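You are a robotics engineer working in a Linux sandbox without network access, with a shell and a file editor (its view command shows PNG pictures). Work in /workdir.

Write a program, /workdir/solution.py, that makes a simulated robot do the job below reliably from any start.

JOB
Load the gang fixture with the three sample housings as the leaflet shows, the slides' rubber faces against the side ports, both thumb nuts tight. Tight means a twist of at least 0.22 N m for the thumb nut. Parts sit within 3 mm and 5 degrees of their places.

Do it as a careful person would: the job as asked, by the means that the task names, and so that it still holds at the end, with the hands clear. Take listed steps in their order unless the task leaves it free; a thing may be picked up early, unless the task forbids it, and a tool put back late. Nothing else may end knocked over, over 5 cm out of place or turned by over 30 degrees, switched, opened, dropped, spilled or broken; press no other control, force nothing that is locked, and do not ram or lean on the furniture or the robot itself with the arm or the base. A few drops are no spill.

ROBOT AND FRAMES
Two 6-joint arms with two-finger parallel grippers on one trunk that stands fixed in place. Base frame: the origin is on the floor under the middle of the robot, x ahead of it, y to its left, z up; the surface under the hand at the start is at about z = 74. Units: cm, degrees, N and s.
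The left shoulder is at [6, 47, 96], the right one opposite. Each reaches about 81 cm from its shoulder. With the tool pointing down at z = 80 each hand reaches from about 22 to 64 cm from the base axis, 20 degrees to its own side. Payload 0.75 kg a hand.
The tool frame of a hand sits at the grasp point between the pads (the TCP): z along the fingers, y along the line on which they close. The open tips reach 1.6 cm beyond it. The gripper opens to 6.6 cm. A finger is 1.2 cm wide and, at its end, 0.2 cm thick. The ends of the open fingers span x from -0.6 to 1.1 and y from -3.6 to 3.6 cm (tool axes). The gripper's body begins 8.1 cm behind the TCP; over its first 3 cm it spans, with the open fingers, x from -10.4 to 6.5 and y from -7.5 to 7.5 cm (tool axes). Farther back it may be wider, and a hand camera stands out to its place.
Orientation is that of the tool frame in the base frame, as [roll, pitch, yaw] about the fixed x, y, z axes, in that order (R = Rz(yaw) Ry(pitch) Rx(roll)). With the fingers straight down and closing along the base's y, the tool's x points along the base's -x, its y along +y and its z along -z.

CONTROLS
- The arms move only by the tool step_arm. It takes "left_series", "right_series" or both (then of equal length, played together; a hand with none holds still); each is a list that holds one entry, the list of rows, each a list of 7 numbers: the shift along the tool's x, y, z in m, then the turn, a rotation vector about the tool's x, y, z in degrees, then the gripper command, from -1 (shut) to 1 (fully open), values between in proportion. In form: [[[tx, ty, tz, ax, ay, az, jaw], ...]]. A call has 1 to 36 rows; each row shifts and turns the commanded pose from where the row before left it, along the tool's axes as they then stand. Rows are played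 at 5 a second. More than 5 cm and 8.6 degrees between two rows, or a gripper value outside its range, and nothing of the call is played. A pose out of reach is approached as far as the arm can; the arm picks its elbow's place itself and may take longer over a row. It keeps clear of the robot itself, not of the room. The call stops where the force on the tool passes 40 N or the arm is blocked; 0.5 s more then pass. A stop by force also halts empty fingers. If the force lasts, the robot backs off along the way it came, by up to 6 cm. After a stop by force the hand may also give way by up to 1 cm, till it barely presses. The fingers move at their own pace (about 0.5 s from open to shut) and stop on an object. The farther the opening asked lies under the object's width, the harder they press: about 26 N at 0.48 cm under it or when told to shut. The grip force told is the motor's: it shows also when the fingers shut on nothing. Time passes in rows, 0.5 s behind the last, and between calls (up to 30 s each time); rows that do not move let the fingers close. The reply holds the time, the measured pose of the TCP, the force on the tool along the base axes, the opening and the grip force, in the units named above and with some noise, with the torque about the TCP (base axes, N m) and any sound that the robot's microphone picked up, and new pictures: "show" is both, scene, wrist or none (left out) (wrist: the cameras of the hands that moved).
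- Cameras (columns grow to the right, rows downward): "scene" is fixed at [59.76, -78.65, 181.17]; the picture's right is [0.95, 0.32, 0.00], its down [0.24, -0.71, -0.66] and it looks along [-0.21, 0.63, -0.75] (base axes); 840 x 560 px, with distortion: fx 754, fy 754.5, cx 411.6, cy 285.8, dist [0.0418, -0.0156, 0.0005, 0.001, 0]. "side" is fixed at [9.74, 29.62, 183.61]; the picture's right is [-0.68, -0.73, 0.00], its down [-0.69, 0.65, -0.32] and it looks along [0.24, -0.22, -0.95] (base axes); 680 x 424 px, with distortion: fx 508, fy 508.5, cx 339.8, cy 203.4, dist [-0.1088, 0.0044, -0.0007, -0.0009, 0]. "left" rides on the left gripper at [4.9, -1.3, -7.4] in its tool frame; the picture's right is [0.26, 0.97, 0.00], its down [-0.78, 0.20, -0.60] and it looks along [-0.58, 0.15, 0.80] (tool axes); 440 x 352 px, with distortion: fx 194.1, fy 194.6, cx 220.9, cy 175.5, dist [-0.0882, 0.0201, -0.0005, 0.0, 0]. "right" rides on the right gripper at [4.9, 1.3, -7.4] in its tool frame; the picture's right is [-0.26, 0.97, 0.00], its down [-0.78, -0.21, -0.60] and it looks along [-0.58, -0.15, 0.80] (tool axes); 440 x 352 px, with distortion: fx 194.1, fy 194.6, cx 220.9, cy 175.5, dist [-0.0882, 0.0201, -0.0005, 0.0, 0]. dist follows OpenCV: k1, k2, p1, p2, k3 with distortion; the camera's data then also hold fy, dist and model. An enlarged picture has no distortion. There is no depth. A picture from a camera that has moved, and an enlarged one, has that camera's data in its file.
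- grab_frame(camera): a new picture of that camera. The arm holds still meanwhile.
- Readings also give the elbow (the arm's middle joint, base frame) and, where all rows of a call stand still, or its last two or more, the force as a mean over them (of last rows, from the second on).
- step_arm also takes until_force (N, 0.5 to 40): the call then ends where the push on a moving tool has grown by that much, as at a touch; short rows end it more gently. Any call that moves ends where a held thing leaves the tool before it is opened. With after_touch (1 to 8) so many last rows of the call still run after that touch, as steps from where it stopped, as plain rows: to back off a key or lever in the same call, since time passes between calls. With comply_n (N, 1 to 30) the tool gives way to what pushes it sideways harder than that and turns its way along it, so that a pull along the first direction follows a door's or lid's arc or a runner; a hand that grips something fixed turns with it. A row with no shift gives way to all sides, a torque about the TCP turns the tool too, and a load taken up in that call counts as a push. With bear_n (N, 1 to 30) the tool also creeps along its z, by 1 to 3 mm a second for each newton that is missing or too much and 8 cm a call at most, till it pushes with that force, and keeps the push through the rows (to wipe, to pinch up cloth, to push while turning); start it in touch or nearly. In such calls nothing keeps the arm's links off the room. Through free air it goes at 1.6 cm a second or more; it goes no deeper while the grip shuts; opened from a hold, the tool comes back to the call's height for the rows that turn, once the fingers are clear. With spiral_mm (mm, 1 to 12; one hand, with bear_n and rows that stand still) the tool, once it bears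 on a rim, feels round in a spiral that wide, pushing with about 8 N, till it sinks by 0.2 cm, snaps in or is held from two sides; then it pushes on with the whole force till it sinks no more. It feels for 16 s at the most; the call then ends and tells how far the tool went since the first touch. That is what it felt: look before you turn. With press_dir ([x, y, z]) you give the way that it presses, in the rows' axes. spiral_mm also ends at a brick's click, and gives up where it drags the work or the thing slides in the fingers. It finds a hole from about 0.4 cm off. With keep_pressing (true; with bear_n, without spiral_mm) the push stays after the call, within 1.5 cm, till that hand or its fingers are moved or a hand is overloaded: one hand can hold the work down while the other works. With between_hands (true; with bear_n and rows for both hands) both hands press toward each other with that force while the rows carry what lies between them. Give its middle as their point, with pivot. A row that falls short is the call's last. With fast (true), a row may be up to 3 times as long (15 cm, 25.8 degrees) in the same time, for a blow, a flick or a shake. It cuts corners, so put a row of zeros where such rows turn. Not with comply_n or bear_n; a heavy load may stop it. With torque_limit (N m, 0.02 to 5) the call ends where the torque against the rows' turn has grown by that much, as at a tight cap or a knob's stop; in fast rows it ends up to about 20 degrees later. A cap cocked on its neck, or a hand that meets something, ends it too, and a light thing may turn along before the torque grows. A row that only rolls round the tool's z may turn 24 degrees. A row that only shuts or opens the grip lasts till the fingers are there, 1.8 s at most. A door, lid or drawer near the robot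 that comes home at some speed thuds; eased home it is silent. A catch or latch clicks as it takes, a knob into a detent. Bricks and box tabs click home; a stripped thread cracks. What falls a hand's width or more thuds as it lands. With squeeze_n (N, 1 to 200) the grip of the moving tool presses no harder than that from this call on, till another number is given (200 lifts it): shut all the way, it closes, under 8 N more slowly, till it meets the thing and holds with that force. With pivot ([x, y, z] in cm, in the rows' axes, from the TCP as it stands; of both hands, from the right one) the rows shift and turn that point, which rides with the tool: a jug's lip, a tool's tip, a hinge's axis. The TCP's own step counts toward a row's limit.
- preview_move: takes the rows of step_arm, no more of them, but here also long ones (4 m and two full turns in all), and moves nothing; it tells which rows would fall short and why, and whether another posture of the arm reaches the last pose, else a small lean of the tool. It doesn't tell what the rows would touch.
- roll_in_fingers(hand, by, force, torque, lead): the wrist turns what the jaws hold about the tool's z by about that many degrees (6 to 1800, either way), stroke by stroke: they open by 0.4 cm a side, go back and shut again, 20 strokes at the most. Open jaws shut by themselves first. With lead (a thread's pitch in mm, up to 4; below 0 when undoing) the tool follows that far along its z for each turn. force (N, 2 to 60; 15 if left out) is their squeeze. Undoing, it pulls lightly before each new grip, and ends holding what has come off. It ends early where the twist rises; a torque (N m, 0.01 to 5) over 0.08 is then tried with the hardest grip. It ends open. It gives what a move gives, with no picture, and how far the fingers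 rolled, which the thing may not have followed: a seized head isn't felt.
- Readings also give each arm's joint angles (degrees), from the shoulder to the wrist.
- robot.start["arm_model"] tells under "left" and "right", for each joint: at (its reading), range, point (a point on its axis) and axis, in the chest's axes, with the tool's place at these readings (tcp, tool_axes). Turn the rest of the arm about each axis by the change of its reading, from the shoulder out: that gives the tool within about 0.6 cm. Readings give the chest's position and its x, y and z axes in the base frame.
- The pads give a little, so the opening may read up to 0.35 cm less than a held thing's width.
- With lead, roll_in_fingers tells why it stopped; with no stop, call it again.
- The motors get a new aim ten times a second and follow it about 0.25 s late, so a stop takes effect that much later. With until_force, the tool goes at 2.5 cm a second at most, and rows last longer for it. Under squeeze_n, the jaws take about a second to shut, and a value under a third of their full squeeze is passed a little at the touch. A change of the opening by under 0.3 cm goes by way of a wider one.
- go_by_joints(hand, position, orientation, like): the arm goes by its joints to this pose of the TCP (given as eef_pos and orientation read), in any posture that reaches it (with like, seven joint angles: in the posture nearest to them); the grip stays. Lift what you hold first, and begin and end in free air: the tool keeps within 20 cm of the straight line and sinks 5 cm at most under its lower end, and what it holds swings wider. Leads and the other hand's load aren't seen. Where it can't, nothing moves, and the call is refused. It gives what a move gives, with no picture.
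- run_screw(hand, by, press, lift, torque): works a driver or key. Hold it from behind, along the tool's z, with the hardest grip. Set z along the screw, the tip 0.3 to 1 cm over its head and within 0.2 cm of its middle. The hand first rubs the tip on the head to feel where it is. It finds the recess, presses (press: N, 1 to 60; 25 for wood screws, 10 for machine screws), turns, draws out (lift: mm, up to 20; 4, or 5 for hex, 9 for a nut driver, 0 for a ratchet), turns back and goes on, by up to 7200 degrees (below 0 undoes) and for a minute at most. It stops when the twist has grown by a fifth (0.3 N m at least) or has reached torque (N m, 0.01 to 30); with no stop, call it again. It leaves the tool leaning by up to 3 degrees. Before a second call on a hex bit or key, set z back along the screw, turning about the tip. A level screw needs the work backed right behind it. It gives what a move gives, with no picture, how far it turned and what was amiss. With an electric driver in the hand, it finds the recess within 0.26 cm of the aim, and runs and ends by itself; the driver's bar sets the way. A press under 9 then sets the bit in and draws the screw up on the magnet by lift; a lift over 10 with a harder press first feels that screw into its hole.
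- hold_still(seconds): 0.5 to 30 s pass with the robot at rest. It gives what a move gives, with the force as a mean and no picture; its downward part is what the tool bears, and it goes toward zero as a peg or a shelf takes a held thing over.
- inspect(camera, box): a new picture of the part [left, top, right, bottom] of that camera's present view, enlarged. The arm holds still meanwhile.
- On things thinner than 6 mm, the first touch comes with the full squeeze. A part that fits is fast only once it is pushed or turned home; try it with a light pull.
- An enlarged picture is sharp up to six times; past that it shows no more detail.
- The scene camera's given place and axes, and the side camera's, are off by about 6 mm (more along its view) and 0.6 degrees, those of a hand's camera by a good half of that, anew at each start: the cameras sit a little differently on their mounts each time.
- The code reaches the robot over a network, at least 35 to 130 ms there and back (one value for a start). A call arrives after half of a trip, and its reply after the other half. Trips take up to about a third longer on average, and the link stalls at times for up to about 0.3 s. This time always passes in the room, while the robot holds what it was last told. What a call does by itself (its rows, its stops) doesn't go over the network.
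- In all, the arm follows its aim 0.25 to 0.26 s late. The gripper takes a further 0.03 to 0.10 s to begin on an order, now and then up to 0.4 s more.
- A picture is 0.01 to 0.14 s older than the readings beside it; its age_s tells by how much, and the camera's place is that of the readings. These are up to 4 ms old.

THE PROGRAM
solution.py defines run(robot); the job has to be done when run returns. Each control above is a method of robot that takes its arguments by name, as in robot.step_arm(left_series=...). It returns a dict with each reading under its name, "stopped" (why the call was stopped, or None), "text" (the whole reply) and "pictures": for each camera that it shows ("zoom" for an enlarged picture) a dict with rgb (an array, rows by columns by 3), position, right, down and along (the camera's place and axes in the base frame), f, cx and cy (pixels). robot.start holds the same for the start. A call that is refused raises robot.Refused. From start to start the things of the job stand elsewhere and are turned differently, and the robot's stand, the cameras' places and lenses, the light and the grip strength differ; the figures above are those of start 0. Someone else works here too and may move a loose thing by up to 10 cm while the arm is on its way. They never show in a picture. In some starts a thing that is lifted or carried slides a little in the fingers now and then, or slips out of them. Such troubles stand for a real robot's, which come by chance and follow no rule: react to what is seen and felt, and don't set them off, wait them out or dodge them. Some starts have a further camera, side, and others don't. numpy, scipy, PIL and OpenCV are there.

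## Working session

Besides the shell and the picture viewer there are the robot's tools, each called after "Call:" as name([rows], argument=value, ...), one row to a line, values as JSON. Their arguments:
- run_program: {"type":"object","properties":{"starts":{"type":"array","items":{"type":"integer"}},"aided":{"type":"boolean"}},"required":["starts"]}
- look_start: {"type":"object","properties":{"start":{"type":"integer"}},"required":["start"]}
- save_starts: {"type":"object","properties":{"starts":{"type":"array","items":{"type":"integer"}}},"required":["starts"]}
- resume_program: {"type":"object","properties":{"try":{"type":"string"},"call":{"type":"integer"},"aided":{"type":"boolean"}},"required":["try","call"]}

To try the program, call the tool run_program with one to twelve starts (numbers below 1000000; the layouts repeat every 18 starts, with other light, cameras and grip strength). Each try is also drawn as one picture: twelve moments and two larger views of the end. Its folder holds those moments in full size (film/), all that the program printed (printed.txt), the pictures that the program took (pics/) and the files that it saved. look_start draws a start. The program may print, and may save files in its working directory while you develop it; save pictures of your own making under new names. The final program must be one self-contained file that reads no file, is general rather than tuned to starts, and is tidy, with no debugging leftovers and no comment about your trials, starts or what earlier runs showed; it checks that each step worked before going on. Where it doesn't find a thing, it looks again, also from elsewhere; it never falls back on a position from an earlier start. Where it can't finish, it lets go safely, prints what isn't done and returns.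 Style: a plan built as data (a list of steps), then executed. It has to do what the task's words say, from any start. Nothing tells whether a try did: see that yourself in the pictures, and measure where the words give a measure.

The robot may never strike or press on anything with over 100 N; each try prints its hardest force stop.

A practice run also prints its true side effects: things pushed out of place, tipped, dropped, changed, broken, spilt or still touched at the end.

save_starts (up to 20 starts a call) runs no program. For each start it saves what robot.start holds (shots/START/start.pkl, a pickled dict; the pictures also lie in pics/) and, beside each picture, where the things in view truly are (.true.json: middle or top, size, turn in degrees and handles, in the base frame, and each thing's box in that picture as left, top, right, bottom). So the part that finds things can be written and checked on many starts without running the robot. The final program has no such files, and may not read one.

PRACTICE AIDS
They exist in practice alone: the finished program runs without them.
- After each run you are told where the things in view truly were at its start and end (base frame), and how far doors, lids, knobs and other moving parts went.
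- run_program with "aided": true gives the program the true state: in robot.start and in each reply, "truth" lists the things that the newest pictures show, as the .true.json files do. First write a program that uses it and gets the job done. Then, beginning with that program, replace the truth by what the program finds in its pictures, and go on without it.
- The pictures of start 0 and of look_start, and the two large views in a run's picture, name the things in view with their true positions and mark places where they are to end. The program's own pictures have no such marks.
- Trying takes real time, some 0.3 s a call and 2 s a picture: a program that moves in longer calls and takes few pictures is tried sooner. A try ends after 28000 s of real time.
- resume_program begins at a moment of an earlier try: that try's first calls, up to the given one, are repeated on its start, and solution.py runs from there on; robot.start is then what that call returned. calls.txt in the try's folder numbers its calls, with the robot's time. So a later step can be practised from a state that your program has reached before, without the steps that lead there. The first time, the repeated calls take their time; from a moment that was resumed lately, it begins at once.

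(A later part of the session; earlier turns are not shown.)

```bash
cd /workdir && cat src/a_geom.py src/b_fit.py src/c_models.py
```

```text
from contextlib import suppress
from functools import cache, cached_property, partial

import cv2
import numpy as np
from scipy.spatial import ConvexHull
from scipy.spatial.transform import Rotation

# ---------------------------------------------------------------- geometry

PIXEL_ORIGIN = 0.5
X, Y, UP = np.eye(3)


def turn(vector):
    """Rotation matrix of a rotation vector in degrees."""
    return cv2.Rodrigues(np.radians(np.asarray(vector, float)))[0]


def turn_of(R):
    """Rotation vector, in degrees, of a rotation matrix."""
    return np.degrees(cv2.Rodrigues(np.ascontiguousarray(R, float))[0].ravel())


def spin(axis, angle):
    """Rotation matrices about a coordinate axis."""
    i, j, angle = (axis + 1) % 3, (axis + 2) % 3, np.radians(angle)
    R = np.zeros(np.shape(angle) + (3, 3))
    R[..., axis, axis] = 1
    R[..., i, i] = R[..., j, j] = np.cos(angle)
    R[..., j, i], R[..., i, j] = np.sin(angle), -np.sin(angle)
    return R


rot_x, rot_y, rot_z = (partial(spin, axis) for axis in range(3))


def pose(position=(0, 0, 0), R=np.eye(3)):
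    T = np.zeros(np.broadcast_shapes(np.shape(position)[:-1], np.shape(R)[:-2]) + (4, 4))
    T[..., :3, :3], T[..., :3, 3], T[..., 3, 3] = R, position, 1
    return T


def inverse(T):
    return np.linalg.inv(T)


def apply(T, points):
    return np.asarray(points, float) @ T[:3, :3].T + T[:3, 3]


def apply_each(poses, points):
    return points @ np.swapaxes(poses[..., :3, :3], -1, -2) + poses[..., None, :3, 3]


def shifted(T, shift):
    return pose(T[..., :3, 3] + shift, T[..., :3, :3])


def twisted(T, twist, centre):
    """T turned about centre by twist[3:] (degrees), then shifted by twist[:3]."""
    R = turn(twist[3:])
    return pose(R @ (T[:3, 3] - centre) + centre + twist[:3], R @ T[:3, :3])


def twist_between(A, B, centre):
    """The twist about centre that takes pose A to pose B."""
    D = B @ inverse(A)
    return np.r_[apply(D, centre) - centre, turn_of(D[:3, :3])]


def circle(count):
    a = np.linspace(0, 2 * np.pi, count, endpoint=False)
    return np.stack([np.cos(a), np.sin(a), 0 * a], 1)


def unit(v):
    v = np.asarray(v, float)
    return v / np.maximum(np.linalg.norm(v, axis=-1, keepdims=True), 1e-9)


def norm(v):
    return float(np.linalg.norm(v))


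def heading(v):
    return float(np.degrees(np.arctan2(v[1], v[0])))


def wrap(angle):
    return (angle + 180.0) % 360.0 - 180.0


def angle_between(a, b):
    return float(np.degrees(np.arccos(np.clip(unit(a) @ unit(b), -1, 1))))


def align(a, b):
    """The smallest rotation that takes direction a to direction b."""
    return turn(unit(np.cross(a, b)) * angle_between(a, b))


def within(values, limits, softness):
    """1 for values well within the limits, 0 for those well outside."""
    return np.clip(np.minimum(values - limits[0], limits[1] - values) / softness + 0.5, 0, 1)


def thinned(points, spacing):
    return points[np.unique(np.round(points / spacing), axis=0, return_index=True)[1]]


def spread_out(points, count):
    """So many of the points, each as far as can be from those before it."""
    chosen, apart = [], 99 - np.linalg.norm(points - points.mean(0), axis=1)
    for _ in range(count):
        chosen.append(points[apart.argmax()])
        apart = np.minimum(apart, np.linalg.norm(points - chosen[-1], axis=1))
    return np.array(chosen)


# ---------------------------------------------------------------- bodies, pictures and model fitting

def box_corners(x, y, z):
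    return np.array([[a, b, c] for a in x for b in y for c in z], float)


class Bulk:
    """A set of convex bodies, each given by its bounding planes and a sphere around it."""

    SIDES = 16

    def __init__(self, hulls=()):
        self.planes = np.zeros((len(hulls), self.SIDES, 4))
        self.middles, self.radii = np.zeros((len(hulls), 3)), np.zeros(len(hulls))
        for k, corners in enumerate(hulls):
            planes = np.unique(ConvexHull(corners).equations.round(4), axis=0)
            self.planes[k] = np.resize(planes, (self.SIDES, 4))
            self.middles[k] = (corners.min(0) + corners.max(0)) / 2
            self.radii[k] = np.linalg.norm(corners - self.middles[k], axis=1).max()

    @staticmethod
    def of(planes, middles, radii):
        bulk = Bulk()
        bulk.planes, bulk.middles, bulk.radii = planes, middles, radii
        return bulk

    def at(self, T):
        return Bulk.of(self.planes @ inverse(T), apply(T, self.middles), self.radii)

    def grown(self, margin):
        return Bulk.of(self.planes - [0, 0, 0, margin], self.middles, self.radii + margin)

    def __add__(self, other):
        return Bulk.of(np.vstack([self.planes, other.planes]), np.vstack([self.middles, other.middles]),
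                       np.r_[self.radii, other.radii])

    def hides(self, eye, points, skin=0.02):
        """Which points lie behind one of the bodies as seen from the eye."""
        rays, towards = points - eye, self.middles - eye
        along = np.clip(unit(rays) @ towards.T, 0, np.linalg.norm(rays, axis=1, keepdims=True))
        point, body = np.nonzero((towards ** 2).sum(1) - along ** 2 < self.radii ** 2)
        start = (self.planes @ np.r_[eye, 1] + skin)[body]
        rate = (self.planes[body, :, :3] @ rays[point, :, None])[..., 0] + 1e-12
        at = -start / rate
        through = np.where(rate < 0, at, 0).max(1, initial=0) < np.where(rate > 0, at, 1).min(1, initial=1)
        return np.bincount(point[through], minlength=len(points)) > 0

    def gaps(self, points, limit):
        """Each point's distance from the bodies, at most limit; negative inside."""
        low, high = points.min(0) - limit, points.max(0) + limit
        near = np.nonzero(np.linalg.norm(self.middles - np.clip(self.middles, low, high), axis=1) < self.radii)[0]
        middles = self.middles[near]
        apart = (points ** 2).sum(1)[:, None] - 2 * points @ middles.T + (middles ** 2).sum(1)
        point, body = np.nonzero(apart < (self.radii[near] + limit) ** 2)
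        planes = self.planes[near[body]]
        gaps = np.full(len(points), float(limit))
        np.minimum.at(gaps, point, ((planes[..., :3] @ points[point, :, None])[..., 0] + planes[..., 3]).max(1))
        return gaps


class View:
    """A picture with its camera; T is the camera's pose (x right, y down, z along)."""

    def __init__(self, picture):
        u, _, vt = np.linalg.svd(np.array([picture["right"], picture["down"], picture["along"]], float).T)
        self.T = pose(picture["position"], u @ vt)
        self.rgb = np.asarray(picture["rgb"])
        self.size = np.array(self.rgb.shape[1::-1])
        self.f = np.array([picture["f"], picture.get("fy", picture["f"])], float)
        self.centre = np.array([picture["cx"], picture["cy"]], float) - PIXEL_ORIGIN
        self.dist = np.array(picture.get("dist", [0] * 5), float)
        self.blockers, self.blurred = Bulk(), {}

    @property
    def eye(self):
        return self.T[:3, 3]

    def project(self, points):
        c = (np.asarray(points, float) - self.eye) @ self.T[:3, :3]
        depth = np.maximum(c[..., 2], 1e-3)
        x, y = c[..., 0] / depth, c[..., 1] / depth
        k1, k2, p1, p2, k3 = self.dist
        r = np.minimum(x * x + y * y, 3.0)
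        g = 1 + r * (k1 + r * (k2 + r * k3))
        flat = np.stack([x * g + 2 * p1 * x * y + p2 * (r + 2 * x * x),
                         y * g + p1 * (r + 2 * y * y) + 2 * p2 * x * y], -1)
        return flat * self.f + self.centre

    def inside(self, pixels, margin=0):
        return ((pixels >= margin) & (pixels <= self.size - 1 - margin)).all(-1)

    def rays(self, pixels):
        pixels = np.asarray(pixels, float)
        flat = ((pixels - self.centre) / self.f).reshape(-1, 1, 2)
        flat = cv2.undistortPoints(flat, np.eye(3), self.dist).reshape(pixels.shape)
        return unit(np.concatenate([flat, np.ones_like(flat[..., :1])], -1) @ self.T[:3, :3].T)

    def on_level(self, pixels, z):
        rays = self.rays(pixels)
        return self.eye + rays * (z - self.eye[2]) / np.minimum(rays[..., 2:], -1e-3)

    def sees(self, points, margin=3):
        points = np.atleast_2d(points)
        seen = self.inside(self.project(points), margin)
        seen[seen] = ~self.blockers.hides(self.eye, points[seen])
        return seen

    def pixel_size(self, point):
        return max(float((point - self.eye) @ self.T[:3, 2]), 4.0) / self.f[0]

    def colours(self, table):
        """Hue, saturation and lightness of each pixel, relative to the table's colour."""
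        levels = np.log(cv2.GaussianBlur(self.rgb.astype(np.float32), (0, 0), 0.8) + 8) - table
        red, blue = levels[..., 0] - levels[..., 1], levels[..., 2] - levels[..., 1]
        return np.degrees(np.arctan2(blue, red)), np.hypot(red, blue), levels.mean(-1)

    def edge_peaks(self, pixels, normals, reach, scale, count=5):
        """Offsets along the normals at which the picture has edges, and how clear these are (0 to 1)."""
        if scale not in self.blurred:
            image = cv2.GaussianBlur(np.log(self.rgb.astype(np.float32) + 18), (0, 0), 0.8 * scale)
            thin = image[::scale, ::scale][::3]
            noise = np.percentile(np.sqrt(((thin[:, 2:] - thin[:, :-2]) ** 2).mean(-1)), 45)
            self.blurred[scale] = image, max(float(noise), 0.004 * np.sqrt(scale))
        image, noise = self.blurred[scale]
        steps = np.arange(-reach - 2, reach + 3)
        at = pixels[:, None] + scale * steps[:, None] * normals[:, None]
        along = scale * normals[:, None, ::-1] * [1.5, -1.5]
        profile = sum(sample(image, at + k * along) for k in (-1, 0, 1)) / 3
        size = np.sqrt(((profile[:, 2:] - profile[:, :-2]) ** 2).mean(-1)) / noise
        left, mid, right = size[:, :-2], size[:, 1:-1], size[:, 2:]
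        peak = (mid >= left) & (mid > right) & (mid > 1.8)
        offsets = steps[2:-2] + np.where(peak, 0.5 * (left - right) / np.minimum(left - 2 * mid + right, -1e-6), 0)
        merits = np.where(peak, mid / (mid + 5), 0)
        best = np.argsort(-merits, 1)[:, :count]
        return np.take_along_axis(offsets, best, 1), np.take_along_axis(merits, best, 1)


def sample(image, pixels):
    pixels = np.asarray(pixels, np.float32)
    grid = pixels.reshape(len(pixels), -1, 2)
    values = cv2.remap(image, grid, None, cv2.INTER_LINEAR, borderMode=cv2.BORDER_REPLICATE)
    return values.reshape(pixels.shape[:-1] + image.shape[2:])


class Shape:
    """Edges and bulk of a rigid thing in its own frame."""

    def __init__(self):
        self.lines, self.rings, self.cones, self.hulls = [], [], [], []

    @cached_property
    def bulk(self):
        return Bulk(self.hulls)

    @cached_property
    def corners(self):
        return np.vstack(self.hulls or [np.reshape(self.lines, (-1, 3))])

    @cached_property
    def middle(self):
        return (self.corners.min(0) + self.corners.max(0)) / 2

    def body(self, corners):
        self.hulls.append(np.asarray(corners, float))
        return self

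    def outline(self, corners, closed=True):
        corners = np.asarray(corners, float)
        self.lines += list(zip(corners, np.roll(corners, -1, 0)))[:len(corners) - (not closed)]
        return self

    def prism(self, face, sweep, edges=True):
        face = np.asarray(face, float)
        if edges:
            self.outline(face).outline(face + sweep)
            self.lines += list(zip(face, face + sweep))
        return self.body(np.vstack([face, face + sweep]))

    def box(self, x, y, z, edges=True):
        face = [[x[0], y[0], z[0]], [x[1], y[0], z[0]], [x[1], y[1], z[0]], [x[0], y[1], z[0]]]
        return self.prism(face, UP * (z[1] - z[0]), edges)

    def ring(self, centre, radius, axis=UP):
        self.rings.append((np.asarray(centre, float), radius, align(UP, axis)))
        return self

    def rounding(self, origin, radius, span, axis, facing):
        """A rounded edge: the quarter of a cylinder around the direction facing."""
        base = np.asarray(origin, float) + np.multiply(axis, span[0])
        self.cones.append((base, radius, radius, span[1] - span[0], align(UP, axis), unit(facing)))
        return self

    def lathe(self, origin, profile, axis=UP, rings=None):
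        """A turned body; profile lists (radius, height) from one end on, rings those that show as edges."""
        origin, axis, R = np.asarray(origin, float), np.asarray(axis, float), align(UP, axis)
        around = circle(14) @ R.T
        for k in range(len(profile)) if rings is None else rings:
            self.ring(origin + axis * profile[k][1], profile[k][0], axis)
        for (r0, h0), (r1, h1) in zip(profile, profile[1:]):
            if h1 - h0 > 1e-3:
                self.cones.append((origin + axis * h0, r0, r1, h1 - h0, R, None))
                self.body(np.vstack([origin + axis * h0 + r0 * around, origin + axis * h1 + r1 * around]))
        return self

    def edges(self, eye, spacing):
        """Points on the edges and outlines, with their tangents."""
        lines = list(self.lines)
        for base, r0, r1, height, R, facing in self.cones:
            e = R.T @ (eye - base)
            reach = (r0 + (r1 - r0) * e[2] / height) / max(np.hypot(e[0], e[1]), 1e-6)
            for side in (-1, 1) if abs(reach) < 0.97 else ():
                a = np.arctan2(e[1], e[0]) + side * np.arccos(reach)
                out = R @ [np.cos(a), np.sin(a), 0]
                if facing is None or out @ facing > 0.7:
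                    lines.append((base + r0 * out, base + r1 * out + R[:, 2] * height))
        lines = np.reshape(lines, (-1, 2, 3))
        spans = lines[:, 1] - lines[:, 0]
        counts = (np.linalg.norm(spans, axis=1) / spacing + 0.2).astype(int)
        line = np.repeat(np.arange(len(lines)), counts)
        shares = (np.arange(len(line)) - (np.cumsum(counts) - counts)[line] + 0.5) / counts[line]
        points, tangents = [lines[line, 0] + spans[line] * shares[:, None]], [unit(spans)[line]]
        for centre, radius, R in self.rings:
            around = circle(max(10, int(2 * np.pi * radius / spacing)))
            points.append(centre + radius * around @ R.T)
            tangents.append(np.cross(UP, around) @ R.T)
        return np.vstack(points), np.vstack(tangents)

    def visible_edges(self, view, T, step):
        """Edge points (own frame) that the view shows about step pixels apart, their pixels and normals."""
        eye = apply(inverse(T), view.eye)
        points, tangents = self.edges(eye, step * view.pixel_size(apply(T, self.middle)))
        keep = view.sees(apply(T, points))
        keep[keep] = ~self.bulk.hides(eye, points[keep])
        points, tangents = points[keep], tangents[keep]
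        pixels = view.project(apply(T, points))
        along = unit(view.project(apply(T, points + 0.01 * tangents)) - pixels)
        return points, pixels, along[:, ::-1] * [1, -1]


class Fit:
    """A shape's fitted pose, the information that the pictures gave on it, and the share of edges found."""

    def __init__(self, T, centre, information, share, count):
< truncated lines 364-385 >
...hape(len(J), 36)
    steps = starts
    for width in widths:
        miss = offsets.T[:, None].astype(np.float32) - (steps @ J.T).astype(np.float32)
        pulls = (merits.T[:, None].astype(np.float32) * np.exp(-0.5 * (miss / float(width)) ** 2)) ** 2 + 1e-12
        total = pulls.sum(0)
        weights, aims = np.sqrt(total), (pulls * miss).sum(0) / total + steps @ J.T
        quality = weights.sum(1) / 4 - 0.5 * ((steps + bias) @ prior * (steps + bias)).sum(1)
        keep = np.argsort(-quality)[:max(4, int(0.7 * len(steps)))]
        weights, aims = weights[keep] / (2 * width) ** 2, aims[keep]
        information = (weights @ squares).reshape(-1, 6, 6)
        steps = np.linalg.solve(information + prior, ((weights * aims) @ J - prior @ bias)[..., None])[..., 0]
    return steps[0], information[0]


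def fit_shape(views, shape, T0, spread, centre=None, start=None, tries=60):
    """Move a shape from T0 till its edges lie on those of the pictures.

    spread gives the expected errors of T0 as a twist about centre: six deviations or a covariance.
    """
    centre = apply(T0, shape.middle) if centre is None else centre
    spread = np.asarray(spread, float)
    prior = np.diag(spread ** -2.0) if spread.ndim == 1 else np.linalg.inv(spread)
    T, doubt = (T0, np.linalg.inv(prior)) if start is None else (start, np.linalg.inv(prior) / 25)
    random, failed = np.random.default_rng(0), Fit(T0, centre, np.zeros((6, 6)), 0.0, 0)
    J = np.vstack([edge_rows(view, shape, T, centre, 8)[2] for view in views])
    if len(J) < 4:
        return failed
    scale = 2 ** int(np.clip(np.log2(np.sqrt((J @ doubt * J).sum(1).mean()) / 2.5 + 1e-6), 0, 3))
    stages = [(scale, 12)] + [(scale >> k, 7) for k in range(1, 4) if scale >> k] + [(1, 5), (1, 2)]
    for number, (scale, reach) in enumerate(stages):
        bias = twist_between(T0, T, centre)
        rows = [(view, *edge_rows(view, shape, T, centre + bias[:3], 4 * scale)) for view in views]
        rows = [(J / scale, *view.edge_peaks(pixels, normals, reach, scale, min(reach, 5)))
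                for view, pixels, normals, J in rows if len(J)]
        if not rows:
            return failed
        J, offsets, merits = (np.vstack(part) for part in zip(*rows))
        starts, widths = np.zeros((1, 6)), (1.0, 0.8, 0.7, 0.6, 0.6)
        if reach > 2:
            if number:
                doubt = np.linalg.inv(prior + J.T @ J / len(J) * (6 / reach) ** 2)
            starts = np.vstack([starts, random.normal(size=(tries, 6)) @ np.linalg.cholesky(doubt).T])
            widths = np.geomspace(0.25 * reach, 0.8, 9)
        few = slice(None, None, 1 + len(J) // 450 if reach > 2 else 1)
        step, information = settle(J[few], offsets[few], merits[few], prior, bias, starts, widths)
        T = twisted(T, step, centre + bias[:3])
    on_edge = ((np.abs(offsets - (J @ step)[:, None]) < 1.1) & (merits > 0.33)).any(1)
    return Fit(T, centre, information, float(on_edge.mean()), int(on_edge.sum()))


# ---------------------------------------------------------------- the things of the job (cm)
# All places are given in the fixture's frame, in which the table top lies at z = 0.

PLATE, FLOOR = 1.4, 2.2
NESTS = (9.0, 0.0, -9.0)
STUDS = (15.5, -15.5)
PORT_X = -1.03
STUD_TOP = PLATE + 13.28
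PORT = np.array([0.53, 0.0, 7.93])


def fixture_shape():
    """Origin under the plate's middle; the slots lie toward +x."""
    s, h = Shape(), PLATE
    s.box((-9, 9), (-18, 18), (h - 1.2, h))
    s.outline([[-8.79, -5.53, h], [-7.46, -5.53, h], [-7.46, 5.53, h], [-8.79, 5.53, h]])
    for x, y, _ in box_corners((-7.5, 7.5), (-16.5, 16.5), (0,)):
        s.ring([x, y, h + 0.03], 0.43)
    for y in STUDS:
        s.lathe([PORT_X, y, h], [(0.8, 0), (0.8, 10.98), (0.4, 10.98), (0.4, 13.13), (0.28, 13.28)], rings=(1, 4))
    for y in NESTS:
        for k in (-1, 1):
            wall = (3.61, 0), (3.61, 2.55), (2.99, 2.55), (2.72, 2.26), (2.72, 0)
            s.prism([[-7.14, y + k * a, h + b] for a, b in wall], 12.82 * X)
            guide = (3.61, 0), (3.61, 4.75), (2.53, 4.75), (2.26, 4.39), (2.26, 0)
            s.prism([[5.99, y + k * a, h + b] for a, b in guide], 1.28 * X)
        for half, wall in ((2.72, ((-7.14, 0), (-7.14, 1.62), (-6.58, 1.62), (-6.27, 1.26), (-6.27, 0))),
                           (3.61, ((5.68, 0), (5.68, 2.84), (5.95, 3.39), (5.99, 3.39), (5.99, 0))),
                           (3.61, ((8.09, 0), (8.09, 6.53), (7.58, 6.53), (7.27, 6.04), (7.27, 0)))):
            s.prism([[a, y - half, h + b] for a, b in wall], 2 * half * Y)
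        s.box((-6.27, 5.68), (y - 2.72, y + 2.72), (h, FLOOR), edges=False)
        s.box((0.68, 5.68), (y - 2.72, y + 2.72), (h, h + 2.13), edges=False)
        s.outline([[0.68, y - 2.72, h + 2.13], [0.68, y + 2.72, h + 2.13]], closed=False)
    return s


def housing_shape():
    """Origin under the middle; the side port points along +x."""
    s = Shape()
    s.lathe(PORT * X, [(1.42, 6.2), (1.42, PORT[2])], rings=(1,)).ring(PORT, 1.15)
    tube = [(1.11, 1.85), (1.8, 3.51), (1.8, 6.93), (1.93, 6.93), (1.93, 7.4)]
    s.lathe(6.93 * UP, tube, X, rings=(3, 4)).ring([7.4, 0, 6.93], 1.49, X)
    s.body(np.vstack([box_corners((-4.7, -1.04), (-1.2, 1.2), (6.2, 8.05)),
                      box_corners((-4.7, -1.4), (-1.54, 1.54), (6.2, 8.05)),
                      box_corners((-4.7, -1.4), (-1.2, 1.2), (8.41,))]))
    s.rounding([-1.5, 0, 7.95], 0.46, (-1.08, 1.08), Y, [1, 0, 1])
    s.box((-7.36, -4.75), (-1.27, 1.27), (6.68, 9.15)).box((-7.36, -4.75), (-1.76, 1.76), (1.43, 6.68))
    s.lathe([-4.5, 0, 9.6], [(0.72, -1.1), (0.72, -0.7)], Y)
    s.ring([-4.5, -1.1, 9.6], 0.35, Y).ring([-4.5, -0.7, 9.6], 0.35, Y)
    s.box((-4.75, 2.29), (-2.03, 2.03), (3.17, 6.27), edges=False)
    s.outline([[-4.75, -2.03, 6.27], [2.29, -2.03, 6.27], [2.29, 2.03, 6.27], [-4.75, 2.03, 6.27]], closed=False)
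    base = [[x, k * y, 1.6] for k in (-1, 1) for x, y in ((-4.6, 2.55), (6.5, 2.55), (7.13, 1.95))]
    s.prism(base, 1.57 * UP, edges=False).box((-4.0, 0.0), (-2.55, 2.55), (0, 1.6), edges=False)
    for k in (-1, 1):
        s.rounding([0, 1.08 * k, 7.95], 0.46, (-4.5, -1.5), X, [0, k, 1])
        s.rounding([-1.5, 1.08 * k, 0], 0.46, (6.2, 7.95), UP, [1, k, 0])
        for x0, x1, y, z in ((2.29, 5.9, 1.88, 6.27), (-3.8, 0, 2.55, 0), (1.8, 6.5, 2.55, 1.75), (-3.8, 6.5, 2.55, 3.17)):
            s.outline([[x0, k * y, z], [x1, k * y, z]], closed=False)
    for z in (1.75, 3.17):
        s.outline([[7.13, -1.95, z], [7.13, 1.95, z]], closed=False)
    return s


def slide_shape():
    """Origin under the middle; the rubber faces -x."""
    return Shape().box((-0.6, 0.6), (-2.19, 2.19), (0, 10.6)).ring([-0.61, 0, 7.0], 2.1, X)


def sleeve_shape():
    profile = [(0.9, 0), (1.1, 0.4), (1.1, 0.84), (1.4, 0.84), (1.4, 1.78), (1.33, 1.85)]
    return Shape().lathe([0, 0, 0], profile, rings=(0, 3, 4)).ring(1.85 * UP, 0.75).ring(-0.001 * UP, 0.58)


def nipple_shape():
    profile = [(0.4, 0), (0.56, 0.35), (0.56, 1.21), (1.1, 1.21), (1.1, 2.5), (0.5, 2.5), (0.5, 3.2), (0.3, 3.7)]
    return Shape().lathe([0, 0, 0], profile, rings=(0, 3, 4)).ring(3.7 * UP, 0.2)


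def nut_shape():
    profile = [(0.82, 0), (0.82, 0.6), (1.65, 0.6), (1.62, 1.8)]
    return Shape().lathe([0, 0, 0], profile, rings=(0, 2, 3)).ring(1.8 * UP, 0.43)


def bar_shape():
    """Origin under the middle; the length lies along y."""
    s = Shape().box((-1.5, 1.5), (-17, 17), (0, 1.2))
    for y, z, _ in box_corners(NESTS + STUDS, (0, 1.2), (0,)):
        s.ring([0, y, z], 0.48 if y in STUDS else 0.65)
    return s


def finger_shape():
    """The edges of the open fingers, in the tool frame."""
    s = Shape()
    for k in (-1, 1):
        for line in (((1.55, 3.58, -2.0), (0.82, 3.3, 1.62), (-0.19, 3.3, 1.62), (-1.58, 3.62, -3.0)),
                     ((0.8, 3.55, -2.55), (0.39, 3.3, -0.33), (-0.5, 3.54, -3.0)),
                     ((0.82, 3.41, 1.62), (1.6, 4.82, -2.0))):
            s.outline(np.multiply(line, [1, k, 1]), closed=False)
    return s


def leaflet_shape():
    """Origin at the middle of the lower front edge; the print faces -x."""
    s = Shape().outline([[0, -21, 0.5], [15, -21, 26.5], [15, 21, 26.5], [0, 21, 0.5]])
    return s.prism([[-0.3, -21, 0], [15, -21, 26.5], [16, -21, 24.5], [2, -21, 0]], 42 * Y, edges=False)


def surface_points(hulls, spacing):
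    points = []
    for corners in hulls:
        for a, b, c in corners[ConvexHull(corners).simplices]:
            steps = np.linspace(0, 1, 2 + int(max(norm(b - a), norm(c - b), norm(c - a)) / spacing * 1.5))
            u, v = np.array(np.meshgrid(steps, steps))[:, steps[:, None] + steps < 1.001, None]
            points.append(a + u * (b - a) + v * (c - a))
    return thinned(np.vstack(hulls + points), spacing)


class Gripper:
    """The gripper's shape in the tool frame at one opening."""

    FINGER = np.array([(0.85, 0, 1.62), (-0.22, 0, 1.62), (0.85, 0.2, 1.62), (-0.22, 0.2, 1.62),
                       (2.1, 0.3, -4.1), (-2.3, 0.4, -5.1), (2.0, 2.2, -3.6), (-2.3, 2.3, -5.1)])

    def __init__(self, sign, width):
        carriage = box_corners((-2.5, 2.7), (0.35, 3.0), (-7.6, -4.4))
        jaws = [(part + width / 2 * Y) * [1, k, 1] for part in (self.FINGER, carriage) for k in (-1, 1)]
        rail = ((-1.9, 1.9), (-7.5, 7.5), (-10.2, -7.65)), ((-3.4, 3.2), (-6.3, 6.3), (-11, -9))
        camera = (4.3, 6.5), (1.3 * sign - 1.2, 1.3 * sign + 1.2), (-9.4, -6.9)
        block = (-10.9, -6), (-2.2, 2.2), (-14.5, -9.45)
        wrist = ((-6, 2.7), (-2.7, 2.7), (-16, -10)), ((-4, 4), (-4, 4), (-24, -16))
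        hulls = jaws + [box_corners(*limits) for limits in (*rail, camera, block, *wrist)]
        self.fingers = Bulk(jaws).grown(0.12)
        self.corners, self.tips, self.body = np.vstack(hulls), surface_points(hulls[:2], 0.6), surface_points(hulls, 1.5)
        self.tips, self.body = self.tips[self.tips[:, 2] > -2], self.body[self.body[:, 2] < -1.5]


gripper = cache(Gripper)


class Grip:
    """A way to hold a thing: the tool's pose in the thing's frame, with the fingertips down to a given level.

    A loose grip is good for moving a thing about the table, but not for seating it.
    """

    def __init__(self, place, level, width, yaw, tilt, depth=0.4, cost=0.0, lean=0.0, across=0.3, loose=False):
        self.width, self.cost, self.loose, self.pad = width, cost, loose, np.array([across, 0, 1.62 - depth])
        R = rot_z(yaw) @ rot_x(lean) @ rot_y(180 - tilt)
        height = level + depth * abs(R[2, 2]) + 0.55 * abs(R[2, 0]) + (width + PLAY) / 2 * abs(R[2, 1])
        self.T = pose(np.r_[place, height] - R @ self.pad, R)


class Kind:
    """A kind of thing: its shape, its colour, the ways it can rest on the table and those to grip it.

    The colour is given by limits on hue, saturation and lightness, all relative to the table's.
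    """

    def __init__(self, name, shape, hue, saturation, lightness, turns=1, lying=(), grips=()):
        self.name, self.shape = name, shape
        self.grips = [grip for grip in grips if shape.bulk.gaps(apply(grip.T, gripper(0, grip.width + PLAY).body), 1).min() > 0.25]
        self.hue, self.saturation, self.lightness = hue, saturation, lightness
        self.symmetries = pose(R=rot_z(np.arange(turns) * 360 / turns))
        self.size = float(np.ptp(shape.corners, axis=0).max())
        self.rests = []
        for R in (np.eye(3), *lying):
            self.rests.append(pose(-np.r_[(R @ shape.middle)[:2], (shape.corners @ R[2]).min()], R))

    def probes(self, rest):
        """Points inside the thing as it rests so, and points just beside it."""
        margin, corners, bulk = 0.5 + 0.05 * self.size, apply(rest, self.shape.corners), self.shape.bulk.at(rest)
        points = np.random.default_rng(0).uniform(corners.min(0) - margin * (X + Y), corners.max(0) + margin * (X + Y), (9000, 3))
        gaps = bulk.gaps(points, 2 * margin)
        beside = ~bulk.grown(0.3 * margin).hides(1000 * UP, points - 50 * UP) & (gaps < margin)
        return spread_out(points[gaps < -0.05][:200], 48), spread_out(points[beside][:300], 64)

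    @cached_property
    def surface(self):
        return surface_points(self.shape.hulls, 1.0)

    def tint(self, colours):
        hue, saturation, lightness = colours
        return (within(hue, self.hue, 8) * within(saturation, self.saturation, 0.06)
                * within(lightness, self.lightness, 0.2))


def both_ways(*angles):
    return sorted({sign * angle for angle in angles for sign in (-1, 1)})


def round_grips(level, width, **options):
    tilts = both_ways(0, 10, 20, 28, 35, 42, 49, 56, 72, 90, 108, 130, 140, 180)
    return [Grip((0, 0), level, width, 0, tilt, **options) for tilt in tilts]


PLAY = 1.0
TILTS = both_ways(0, 8, 16, 23, 30, 36, 42, 48)
ROUND = dict(turns=24, lying=(rot_y(90), rot_y(180)))
ANY = (-999, 999)
HOUSING = Kind("housing", housing_shape(), (-105, -50), (0.11, 0.55), (-0.6, 9), lying=(rot_x(90), rot_x(-90)),
               grips=[Grip((-2.6, 0), 6.65, 3.08, yaw, tilt, 0.8) for yaw in (0, 180) for tilt in TILTS])
SLIDE = Kind("slide", slide_shape(), (-28, 15), (0.45, 9), ANY, lying=(rot_y(90), rot_y(-90), rot_x(90), rot_x(-90)),
             grips=[Grip((0, 0), 9.25, 1.2, yaw, tilt, 0.5) for yaw in (-90, 90) for tilt in TILTS]
             + [Grip((0, 0), 8.8, 4.38, yaw, tilt, 0.7) for yaw in (0, 180) for tilt in TILTS + both_ways(54, 60)]
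             + [Grip((0, 0), 9.2, 4.54, yaw + skew, tilt, 0.7, 2 + abs(skew) / 6) for yaw in (0, 180)
                for skew in both_ways(14, 20, 26, 32) for tilt in both_ways(42, 48, 52, 56, 60)])
SLEEVE = Kind("sleeve", sleeve_shape(), (-62, -32), (0.55, 9), ANY, grips=round_grips(1.1, 2.8), **ROUND)
NIPPLE = Kind("nipple", nipple_shape(), (-95, -62), (0.45, 9), ANY, **ROUND, grips=round_grips(1.55, 2.2)
              + [Grip((0, 0), 2.62, 1.0, yaw, tilt, 0.3, 2, loose=True) for yaw in (0, 7.5) for tilt in both_ways(*range(28, 57, 4))])
NUT = Kind("nut", nut_shape(), ANY, (-9, 0.3), (-9, -0.7), **ROUND, grips=round_grips(0.6, 3.28, loose=True)
           + [Grip((0, 0), 0.5, 3.28, 0, tilt, 0.6, abs(tilt), across=0) for tilt in both_ways(0, 1.5, 3, 4.5, 6)])
BAR = Kind("bar", bar_shape(), (110, 165), (0.3, 9), ANY, turns=2,
           grips=[Grip((0, y), 0.12, 3.0, 90, tilt, 0.5, 1.5 * abs(y) + abs(lean) / 3, lean, loose=bool(lean))
                  for y in both_ways(0, 1, 2, 3) for tilt in TILTS for lean in both_ways(0, 7) if not lean * tilt])
FIXTURE = Kind("fixture", fixture_shape(), ANY, (-9, 0.3), (-9, -0.55))
NEST_BLOCK = Kind("nests", Shape().box((-7.1, 8.1), (-12.6, 12.6), (PLATE, 4.0)), ANY, (-9, 0.3), (-9, -0.55))
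LEAFLET = Kind("leaflet", leaflet_shape(), ANY, (-9, 0.25), (0.15, 9))
SLIDE_HOLDER = Kind("slide holder", Shape().box((-6.8, 6.8), (-3.2, 3.2), (0, 3)), ANY, (-9, 0.2), (0.2, 9), turns=2)
NIPPLE_HOLDER = Kind("nipple holder", Shape().box((-6.8, 6.8), (-2, 2), (0, 2)), ANY, (-9, 0.2), (0.2, 9), turns=2)
```

```bash
cd /workdir && sed -n 238,275p src/b_fit.py && cat src/d_find.py src/e_arm.py
```

```text
        along = unit(view.project(apply(T, points + 0.01 * tangents)) - pixels)
        return points, pixels, along[:, ::-1] * [1, -1]


class Fit:
    """A shape's fitted pose, the information that the pictures gave on it, and the share of edges found."""

    def __init__(self, T, centre, information, share, count):
        self.T, self.centre, self.information, self.share, self.count = T, centre, information, share, count

    def temper(self, T0, spread, pixel_size):
        """Allow for the model's own faults: what the picture shows only faintly is left as in T0."""
        weight, prior = min(1, 25 / (self.count + 1) * (pixel_size / 0.03) ** 2), np.linalg.inv(spread)
        pull = (self.information + prior) @ twist_between(T0, self.T, self.centre)
        twist = np.linalg.solve(self.information + prior / weight, pull)
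        self.T = twisted(T0, twist, self.centre)
        return twist @ prior @ twist


def edge_rows(view, shape, T, centre, step):
    """A shape's visible edge pixels, their normals, and how a twist about centre moves them along these."""
    points, pixels, normals = shape.visible_edges(view, T, step)
    points = apply(T, points)
    slopes = ((view.project(points + 0.01 * np.eye(3)[:, None]) - pixels) * normals).sum(-1).T / 0.01
    return pixels, normals, np.hstack([slopes, np.radians(np.cross(points - centre, slopes))])


def settle(J, offsets, merits, prior, bias, starts, widths):
    """From each start, pull the model's edges onto the nearest edges found; gives the best outcome."""
    squares = (J[:, :, None] * J[:, None]).reshape(len(J), 36)
    steps = starts
    for width in widths:
        miss = offsets.T[:, None].astype(np.float32) - (steps @ J.T).astype(np.float32)
        pulls = (merits.T[:, None].astype(np.float32) * np.exp(-0.5 * (miss / float(width)) ** 2)) ** 2 + 1e-12
        total = pulls.sum(0)
        weights, aims = np.sqrt(total), (pulls * miss).sum(0) / total + steps @ J.T
        quality = weights.sum(1) / 4 - 0.5 * ((steps + bias) @ prior * (steps + bias)).sum(1)
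        keep = np.argsort(-quality)[:max(4, int(0.7 * len(steps)))]


# ---------------------------------------------------------------- finding things by colour and shape

WORK_AREA = np.array([[-25.0, -52.0], [32.0, 49.0]])


def grid(area, step):
    """Points on the table, step apart."""
    x, y = np.meshgrid(*(np.arange(low, high, step) for low, high in np.transpose(area)))
    return np.stack([x.ravel(), y.ravel(), np.zeros(x.size)], 1)


def table_colour(views):
    points = grid(WORK_AREA * [0.8, 0.9], 2.0)
    seen = [sample(view.rgb, view.project(points[view.sees(points)])) for view in views if view.sees(points).any()]
    return np.log(np.percentile(np.vstack(seen), 58, axis=0) + 8).astype(np.float32)


class Evidence:
    """Where some pictures show the colour of a kind of thing that rests in a given way."""

    def __init__(self, kind, rest, views):
        self.kind, self.rest, self.views, self.images = kind, rest, views, []
        self.inside, self.beside = kind.probes(rest)
        for view in views:
            image = kind.tint(view.colours(view.hand.table_colour))
            pixels = np.stack(np.meshgrid(*(np.linspace(0, n - 1, n // 6) for n in view.size)), -1)
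            ends = view.on_level(pixels, self.inside[:, 2].mean()).reshape(-1, 3)
            hidden = view.blockers.hides(view.eye, ends).reshape(pixels.shape[:2])
            image[cv2.resize(hidden.astype(np.float32), tuple(view.size)) > 0.2] = np.nan
            self.images.append(np.pad(image, 1, constant_values=np.nan))

    def at(self, points):
        """For each picture, how well these points show the colour; NaN where it doesn't show them."""
        values = []
        for view, image in zip(self.views, self.images):
            pixels = np.clip(view.project(points) + 1.5, 0, view.size + 1).astype(int)
            values.append(image[pixels[..., 1], pixels[..., 0]])
        return np.array(values)

    def cover(self, points):
        values = self.at(points)
        counts = np.isfinite(values).sum(0)
        shares = np.nansum(values, 0) / (counts + 0.01)
        return (shares ** 2.5).sum(-1) / np.sqrt((counts > 0).sum(-1) * points.shape[-2] + 0.01)

    def rate(self, places):
        """How well the colour fills the thing at these places, less how much of it lies beside."""
        spill = np.nan_to_num(np.fmin.reduce(self.at(apply_each(places, self.beside))))
        return self.cover(apply_each(places, self.inside)) - spill.mean(-1)

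    def search(self, area, count):
        """The best few distinct poses in which the thing could rest within the area, with their ratings."""
        kind, random = self.kind, np.random.default_rng(0)
        step, widest = min(0.45 + 0.06 * kind.size, 1.5), (20 if kind is LEAFLET else 180)
        seeds = grid(area, step)
        covers = self.cover(seeds[:, None] + self.inside[:10] * UP)
        seeds = seeds[covers > max(0.1, np.sort(covers)[-500:][0])]
        turning = len(kind.symmetries) < 3 or abs(self.rest[2, 2]) < 0.9
        turn_step = (10 if kind.size > 20 else 20 if kind.size > 5 else 45) * turning
        places = pose(seeds[:, None], rot_z(np.arange(-widest, widest, turn_step) if turning else [0.0])).reshape(-1, 4, 4)
        ratings = np.concatenate([[]] + [self.rate(places[k:k + 1000]) for k in range(0, len(places), 1000)])
        found = []
        while len(found) < count and ratings.max(initial=0) > 0.1:
            first = T = places[ratings.argmax()]
            for scale in (1, 0.7, 0.4, 0.2):
                steps = np.vstack([np.zeros(4), scale * random.normal(size=(30, 4))])
                trials = T @ pose(steps[:, :3] * [0.6 * step, 0.6 * step, 0], rot_z(steps[:, 3] * turn_step / 2))
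                rated = self.rate(trials)
                T = trials[rated.argmax()]
            found.append((float(rated.max()), T @ self.rest))
            for near in (first, T):
                alike = abs(places[:, :3, 0] @ near[:3, 0]) > 0.8
                ratings[alike & (np.linalg.norm(places[:, :3, 3] - near[:3, 3], axis=1) < 2.1 * step)] = 0
        return found


def nearness(eye, points):
    return np.minimum(1, 34 / np.linalg.norm(points - eye, axis=-1)) ** 3


def recognise(kind, area, views, others):
    """The pose of the most convincing thing of a kind that the views show in the area, clear of the others."""
    best, best_score, best_rating = None, 0.0, 0.0
    shift, swing = 0.3 + 0.025 * kind.size, 3 + 3 * (kind.size < 20) + 8 * (kind.size < 5)
    for rest in kind.rests:
        evidence = Evidence(kind, rest, views)
        for rating, rough in evidence.search(area, 8 if kind.size < 40 else 14):
            if rating < best_rating - 0.1:
                break
            points = apply(rough @ inverse(rest), evidence.inside)
            near = sorted(views, key=lambda view: -(view.sees(points) * nearness(view.eye, points)).sum())[:4]
            for flip in (0, 180) if kind is HOUSING or abs(rest[2, 2]) < 0.5 else (0,):
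                start = twisted(rough, np.r_[0, 0, 0, 0, 0, flip], apply(rough, kind.shape.middle))
                fit = fit_shape(near, kind.shape, start, [shift, shift, 0.3, 0.4, 0.4, swing], tries=100)
                place = fit.T @ inverse(rest)
                rating = float(evidence.rate(place[None])[0])
                score = fit.share + 0.3 * rating
                clear = (others.gaps(apply(place, evidence.inside), 1) < 0).mean() < 0.15
                log("   candidate", kind.name, fit.T[:3, 3], round(heading(fit.T[:, 0])), rating, fit.share, fit.count, score, clear)
                if clear and fit.share > 0.55 and fit.count > 20 and score > best_score:
                    level = pose(place[:3, 3] * [1, 1, place[2, 3] > 0], rot_z(heading(place[:, 0])))
                    best, best_score, best_rating = level @ rest, score, rating
        if best is not None:
            return best


def rubber_shown(T, views):
    """From -1 (red) to 1 (black): what the views show where a slide in this pose has its rubber."""
    spot, votes = apply(T, 1.2 * circle(8) @ rot_y(90) + [-0.66, 0, 7]), [0.0]
    for view in views:
        seen = view.sees(spot) & (unit(spot - view.eye) @ T[:3, 0] > 0.25)
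        if seen.any():
            colours = view.colours(view.hand.table_colour)
            votes += list(sample(NUT.tint(colours) - SLIDE.tint(colours), view.project(spot[seen])).ravel())
    return float(np.mean(votes))


# ---------------------------------------------------------------- the arms

class Trouble(Exception):
    """A step did not go as it should."""


class Lost(Trouble):
    """A thing is not where a hand expected it."""

    def __init__(self, thing, hand, why):
        super().__init__(f"a {thing.kind.name} {why}")
        self.thing, self.hand = thing, hand


class Linkage:
    """An arm's kinematics. The joints are: swing, shoulder, elbow, forearm roll, wrist pitch, tool roll.

    `stand` is the pose of the robot's base frame. The readings are off from the truth; `errors` holds the
    present estimate of that: six joint offsets, a twist of the arm's base and a twist of its tool.
    """

    UPPER, FORE, HAND, CRANK = 30.594, 30.0, 19.97, 11.31
    LOW = np.array([-120, -1, 22, -150, 16, -170])
    HIGH = np.array([120, 67, 150, 150, 122, 170])
    DOUBT = np.r_[[2.5] * 6, 4, 4, 0.6, 0.3, 0.3, 3, [0.12] * 3, [0.4] * 3]

    def __init__(self, side):
        self.side, self.sign = side, (-1 if side == "left" else 1)
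        self.shoulder = np.array([6.0, -47.0 * self.sign, 96.0])
        self.stand = pose([-50, -8, -74])
        self.errors, self.doubt = np.zeros(18), np.diag(self.DOUBT ** 2)

    def read_pose(self, q):
        """The tool pose that the robot reads at these joint readings."""
        q = np.moveaxis(q, -1, 0)
        swing = rot_z(q[0])
        upper, fore = swing @ rot_y(q[1] + self.CRANK), swing @ rot_y(q[1] + q[2])
        R = fore @ rot_z(q[3]) @ rot_y(q[4]) @ rot_z(q[5])
        return pose(self.shoulder + (self.UPPER * upper + self.FORE * fore + self.HAND * R)[..., 2], R)

    def solve(self, T):
        wrist = T[..., :3, 3] - self.HAND * T[..., :3, 2] - self.shoulder
        span = np.linalg.norm(wrist, axis=-1)
        bend = np.arccos(np.clip((span ** 2 - self.UPPER ** 2 - self.FORE ** 2) / (2 * self.UPPER * self.FORE), -1, 1))
        lean = np.arccos(wrist[..., 2] / span) - np.arctan2(np.sin(bend), self.UPPER / self.FORE + np.cos(bend))
        swing, lean, bend = np.degrees([np.arctan2(wrist[..., 1], wrist[..., 0]), lean, bend])
        M = rot_y(-lean - bend) @ rot_z(-swing) @ T[..., :3, :3]
        hand = np.degrees([np.arctan2(M[..., 1, 2], M[..., 0, 2]), np.arccos(np.clip(M[..., 2, 2], -1, 1)),
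                           np.arctan2(M[..., 2, 1], -M[..., 2, 0])])
        return np.stack([swing, lean - self.CRANK, bend + self.CRANK, *hand], -1)

    def ends(self, errors):
        return self.stand @ twisted(pose(), errors[6:12], self.shoulder), twisted(pose(), errors[12:], np.zeros(3))

    def base(self):
        return shifted(self.stand, self.errors[6:9])

    def true_pose(self, q, errors=None):
        errors = self.errors if errors is None else errors
        base, tool = self.ends(errors)
        return base @ self.read_pose(q + errors[:6]) @ tool

    def joints(self, T):
        """The joint readings at which the tool truly has these poses, and how many degrees the limits leave."""
        base, tool = self.ends(self.errors)
        q = self.solve(inverse(base) @ T @ inverse(tool)) - self.errors[:6]
        return q, np.minimum(q - self.LOW, self.HIGH - q).min(-1)

    def slopes(self, q, centre):
        """How each of the errors twists the tool about the centre."""
        D = np.array([self.true_pose(q, self.errors + 0.01 * e) for e in np.eye(18)]) @ inverse(self.true_pose(q))
        twists = np.concatenate([(D @ np.r_[centre, 1])[..., :3] - centre, np.degrees(D[..., [2, 0, 1], [1, 2, 0]])], -1)
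        return np.moveaxis(twists, 0, -1) / 0.01


class Arm(Linkage):
    """Moves one arm. Friction gives most joints a dead band, which the aim has to cross before they follow."""

    OPEN = 6.6
    COARSE = np.array([0.16, 0.3, 0.45, 0, 0, 0.35])

    def __init__(self, robot, side):
        super().__init__(side)
        self.robot, self.opening = robot, self.OPEN
        self.sag, self.slack = np.array([0, -0.6, -0.3, 0, 0, 0]), np.zeros(6)
        self.take(robot.start)
        self.lose_step()

    def take(self, reply):
        """Joint readings, sharpened by the finer reading of the tool's place."""
        angles = np.delete(reply[self.side + "_joint angles"], 2) * [self.sign, 1, 1, self.sign, 1, self.sign]
        places = self.read_pose(angles + np.vstack([np.zeros(6), 0.01 * np.eye(6)]))[:, :3, 3]
        J = (places[1:] - places[0]).T / 0.01
        self.q = angles + J.T @ np.linalg.solve(J @ J.T + 0.02 * np.eye(3), reply[self.side + "_eef_pos"] - places[0])
        self.reply, self.width, self.upthrust = reply, reply[self.side + "_width"], reply[self.side + "_contact_force"][2]

    @property
    def tool(self):
        return self.true_pose(self.q)

    def bands(self, q):
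        reach = norm((self.read_pose(q)[:3, 3] - self.shoulder)[:2])
        return np.array([0.26, 0.0135 * reach, 0.36, 0.03, 0.03, 0.2])

    def play(self, aims, **options):
        """Send the aim through these joint readings, one row each."""
        poses, jaw = self.read_pose(np.array(aims)), float(np.clip(self.opening / 3.3 - 1, -1, 1))
        for first in range(0, len(poses), 36):
            rows = []
            for T in poses[first:first + 36]:
                step, self.command = inverse(self.command) @ T, T
                rows.append([*map(float, np.r_[step[:3, 3] / 100, turn_of(step[:3, :3])]), jaw])
            self.take(self.robot.step_arm(**{self.side + "_series": [rows]}, **options))
            if self.reply["stopped"]:
                self.lose_step()
                raise Trouble(f"the {self.side} arm was stopped: {self.reply['stopped']}")
        self.aim = aims[-1]

    def lose_step(self):
        """Note that the robot has changed its aim by itself, to about where the arm is."""
        self.aim, self.slack = self.q + self.sag, np.zeros(6)
        self.command, self.in_step = self.read_pose(self.aim), False

    def synchronise(self):
        """Set the robot's own aim to a known pose; in free air only."""
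        self.aim, self.slack = np.clip(self.q + self.sag, self.LOW, self.HIGH), np.zeros(6)
        self.command = self.read_pose(self.aim)
        angles = Rotation.from_matrix(self.command[:3, :3]).as_euler("xyz", degrees=True)
        self.take(self.robot.go_by_joints(hand=self.side, position=self.command[:3, 3].tolist(), orientation=angles.tolist(),
                                          like=list(self.reply[self.side + "_joint angles"])))
        self.in_step = True

    def paced(self, way, pace):
        """Joint readings along the way, at most pace cm apart, with a gentle start and end."""
        way = np.asarray(way)
        dense = np.vstack([np.linspace(a, b, 12, endpoint=False) for a, b in zip(way, way[1:])] + [way[-1]])
        poses = self.read_pose(dense)
        turns = np.linalg.norm(np.diff(poses[:, :3, :3], axis=0), axis=(1, 2)) * np.degrees(0.5 ** 0.5)
        rows = np.maximum(np.linalg.norm(np.diff(poses[:, :3, 3], axis=0), axis=1) / pace, turns / min(6.5, 4 * pace))
        rows = np.r_[0, np.cumsum(rows + 1e-9)]
        count = int(rows[-1] + 1) + 2 * (rows[-1] > 0.8)
        speeds = np.minimum(np.minimum(np.arange(count) + 1, count - np.arange(count)) / 2, 1)
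        return np.stack([np.interp(np.cumsum(speeds) / speeds.sum() * rows[-1], rows, joint) for joint in dense.T], 1)

    def follow(self, way, pace=3.0, free=True, **options):
        """Move the joints themselves, not only their aim, through these readings."""
        way = np.array([self.q, *way])
        moving = np.ptp(way, axis=0) > 0
        aims, last = [], self.q
        for q in self.paced(way, pace):
            self.slack, last = np.clip(self.slack + (q - last) / 0.15, -1, 1), q
            aims.append(np.where(moving, q + self.sag + self.slack * self.bands(q), self.aim))
        self.play(aims, **options)
        if free:
            self.sag = self.sag + 0.65 * moving * (way[-1] - self.q)

    def in_reach(self, T, tip):
        """The pose T, leaned about the tip by the little that may be needed to reach it."""
        point = apply(T, tip)
        axis = unit(np.cross(T[:3, 2], point - apply(self.base(), self.shoulder)))
        leans = np.arange(0, 4, 0.2)
        poses = np.array([twisted(T, np.r_[0, 0, 0, lean * axis], point) for lean in leans])
        return poses[(np.minimum(self.joints(poses)[1], 0.5) - 0.5 * leans).argmax()]

    def glide(self, T, tip, pace=1.0, **options):
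        """Take a point of the tool straight to where it lies in pose T.

        Sticky joints that have little to do are left as they are, and the wrist makes up for them.
        """
        start = self.tool
        twist = twist_between(start, self.in_reach(T, tip), apply(start, tip))
        shares = np.linspace(0, 1, 2 + int(norm(twist[:3])))[1:]
        poses = np.array([twisted(start, share * twist, apply(start, tip)) for share in shares])
        way, spare = self.joints(poses)
        if spare[-1] < -3:
            raise Trouble(f"the {self.side} arm does not reach that far")
        still = abs(way - self.q).max(0) < self.COARSE
        way[:, still] = self.q[still]
        for q, goal in zip(way, poses):
            places = (self.true_pose(q + np.vstack([np.zeros(6), 0.1 * np.eye(6)[3:5]])) @ np.r_[tip, 1])[:, :2]
            J = (places[1:] - places[0]).T / 0.1
            q[3:5] += J.T @ np.linalg.solve(J @ J.T + 0.002 * np.eye(2), apply(goal, tip)[:2] - places[0])
        self.follow(way, pace, **options)

    def miss(self, T, tip):
        return apply(T, tip) - apply(self.tool, tip)

    def sink(self, T, tip, **options):
        """Glide down to a pose, and go on where the joints stop short of it."""
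        for _ in range(3):
            self.glide(T, tip, 0.7, **options)
            if self.miss(T, tip)[2] > -0.17:
                break

    def relax(self):
        """Take back the aim, so that the hand no longer presses on anything."""
        self.slack = np.zeros(6)
        self.play([(self.aim + self.q + self.sag) / 2, self.q + self.sag])

    def set_opening(self, width):
        self.opening = width
        self.play([self.aim])
```

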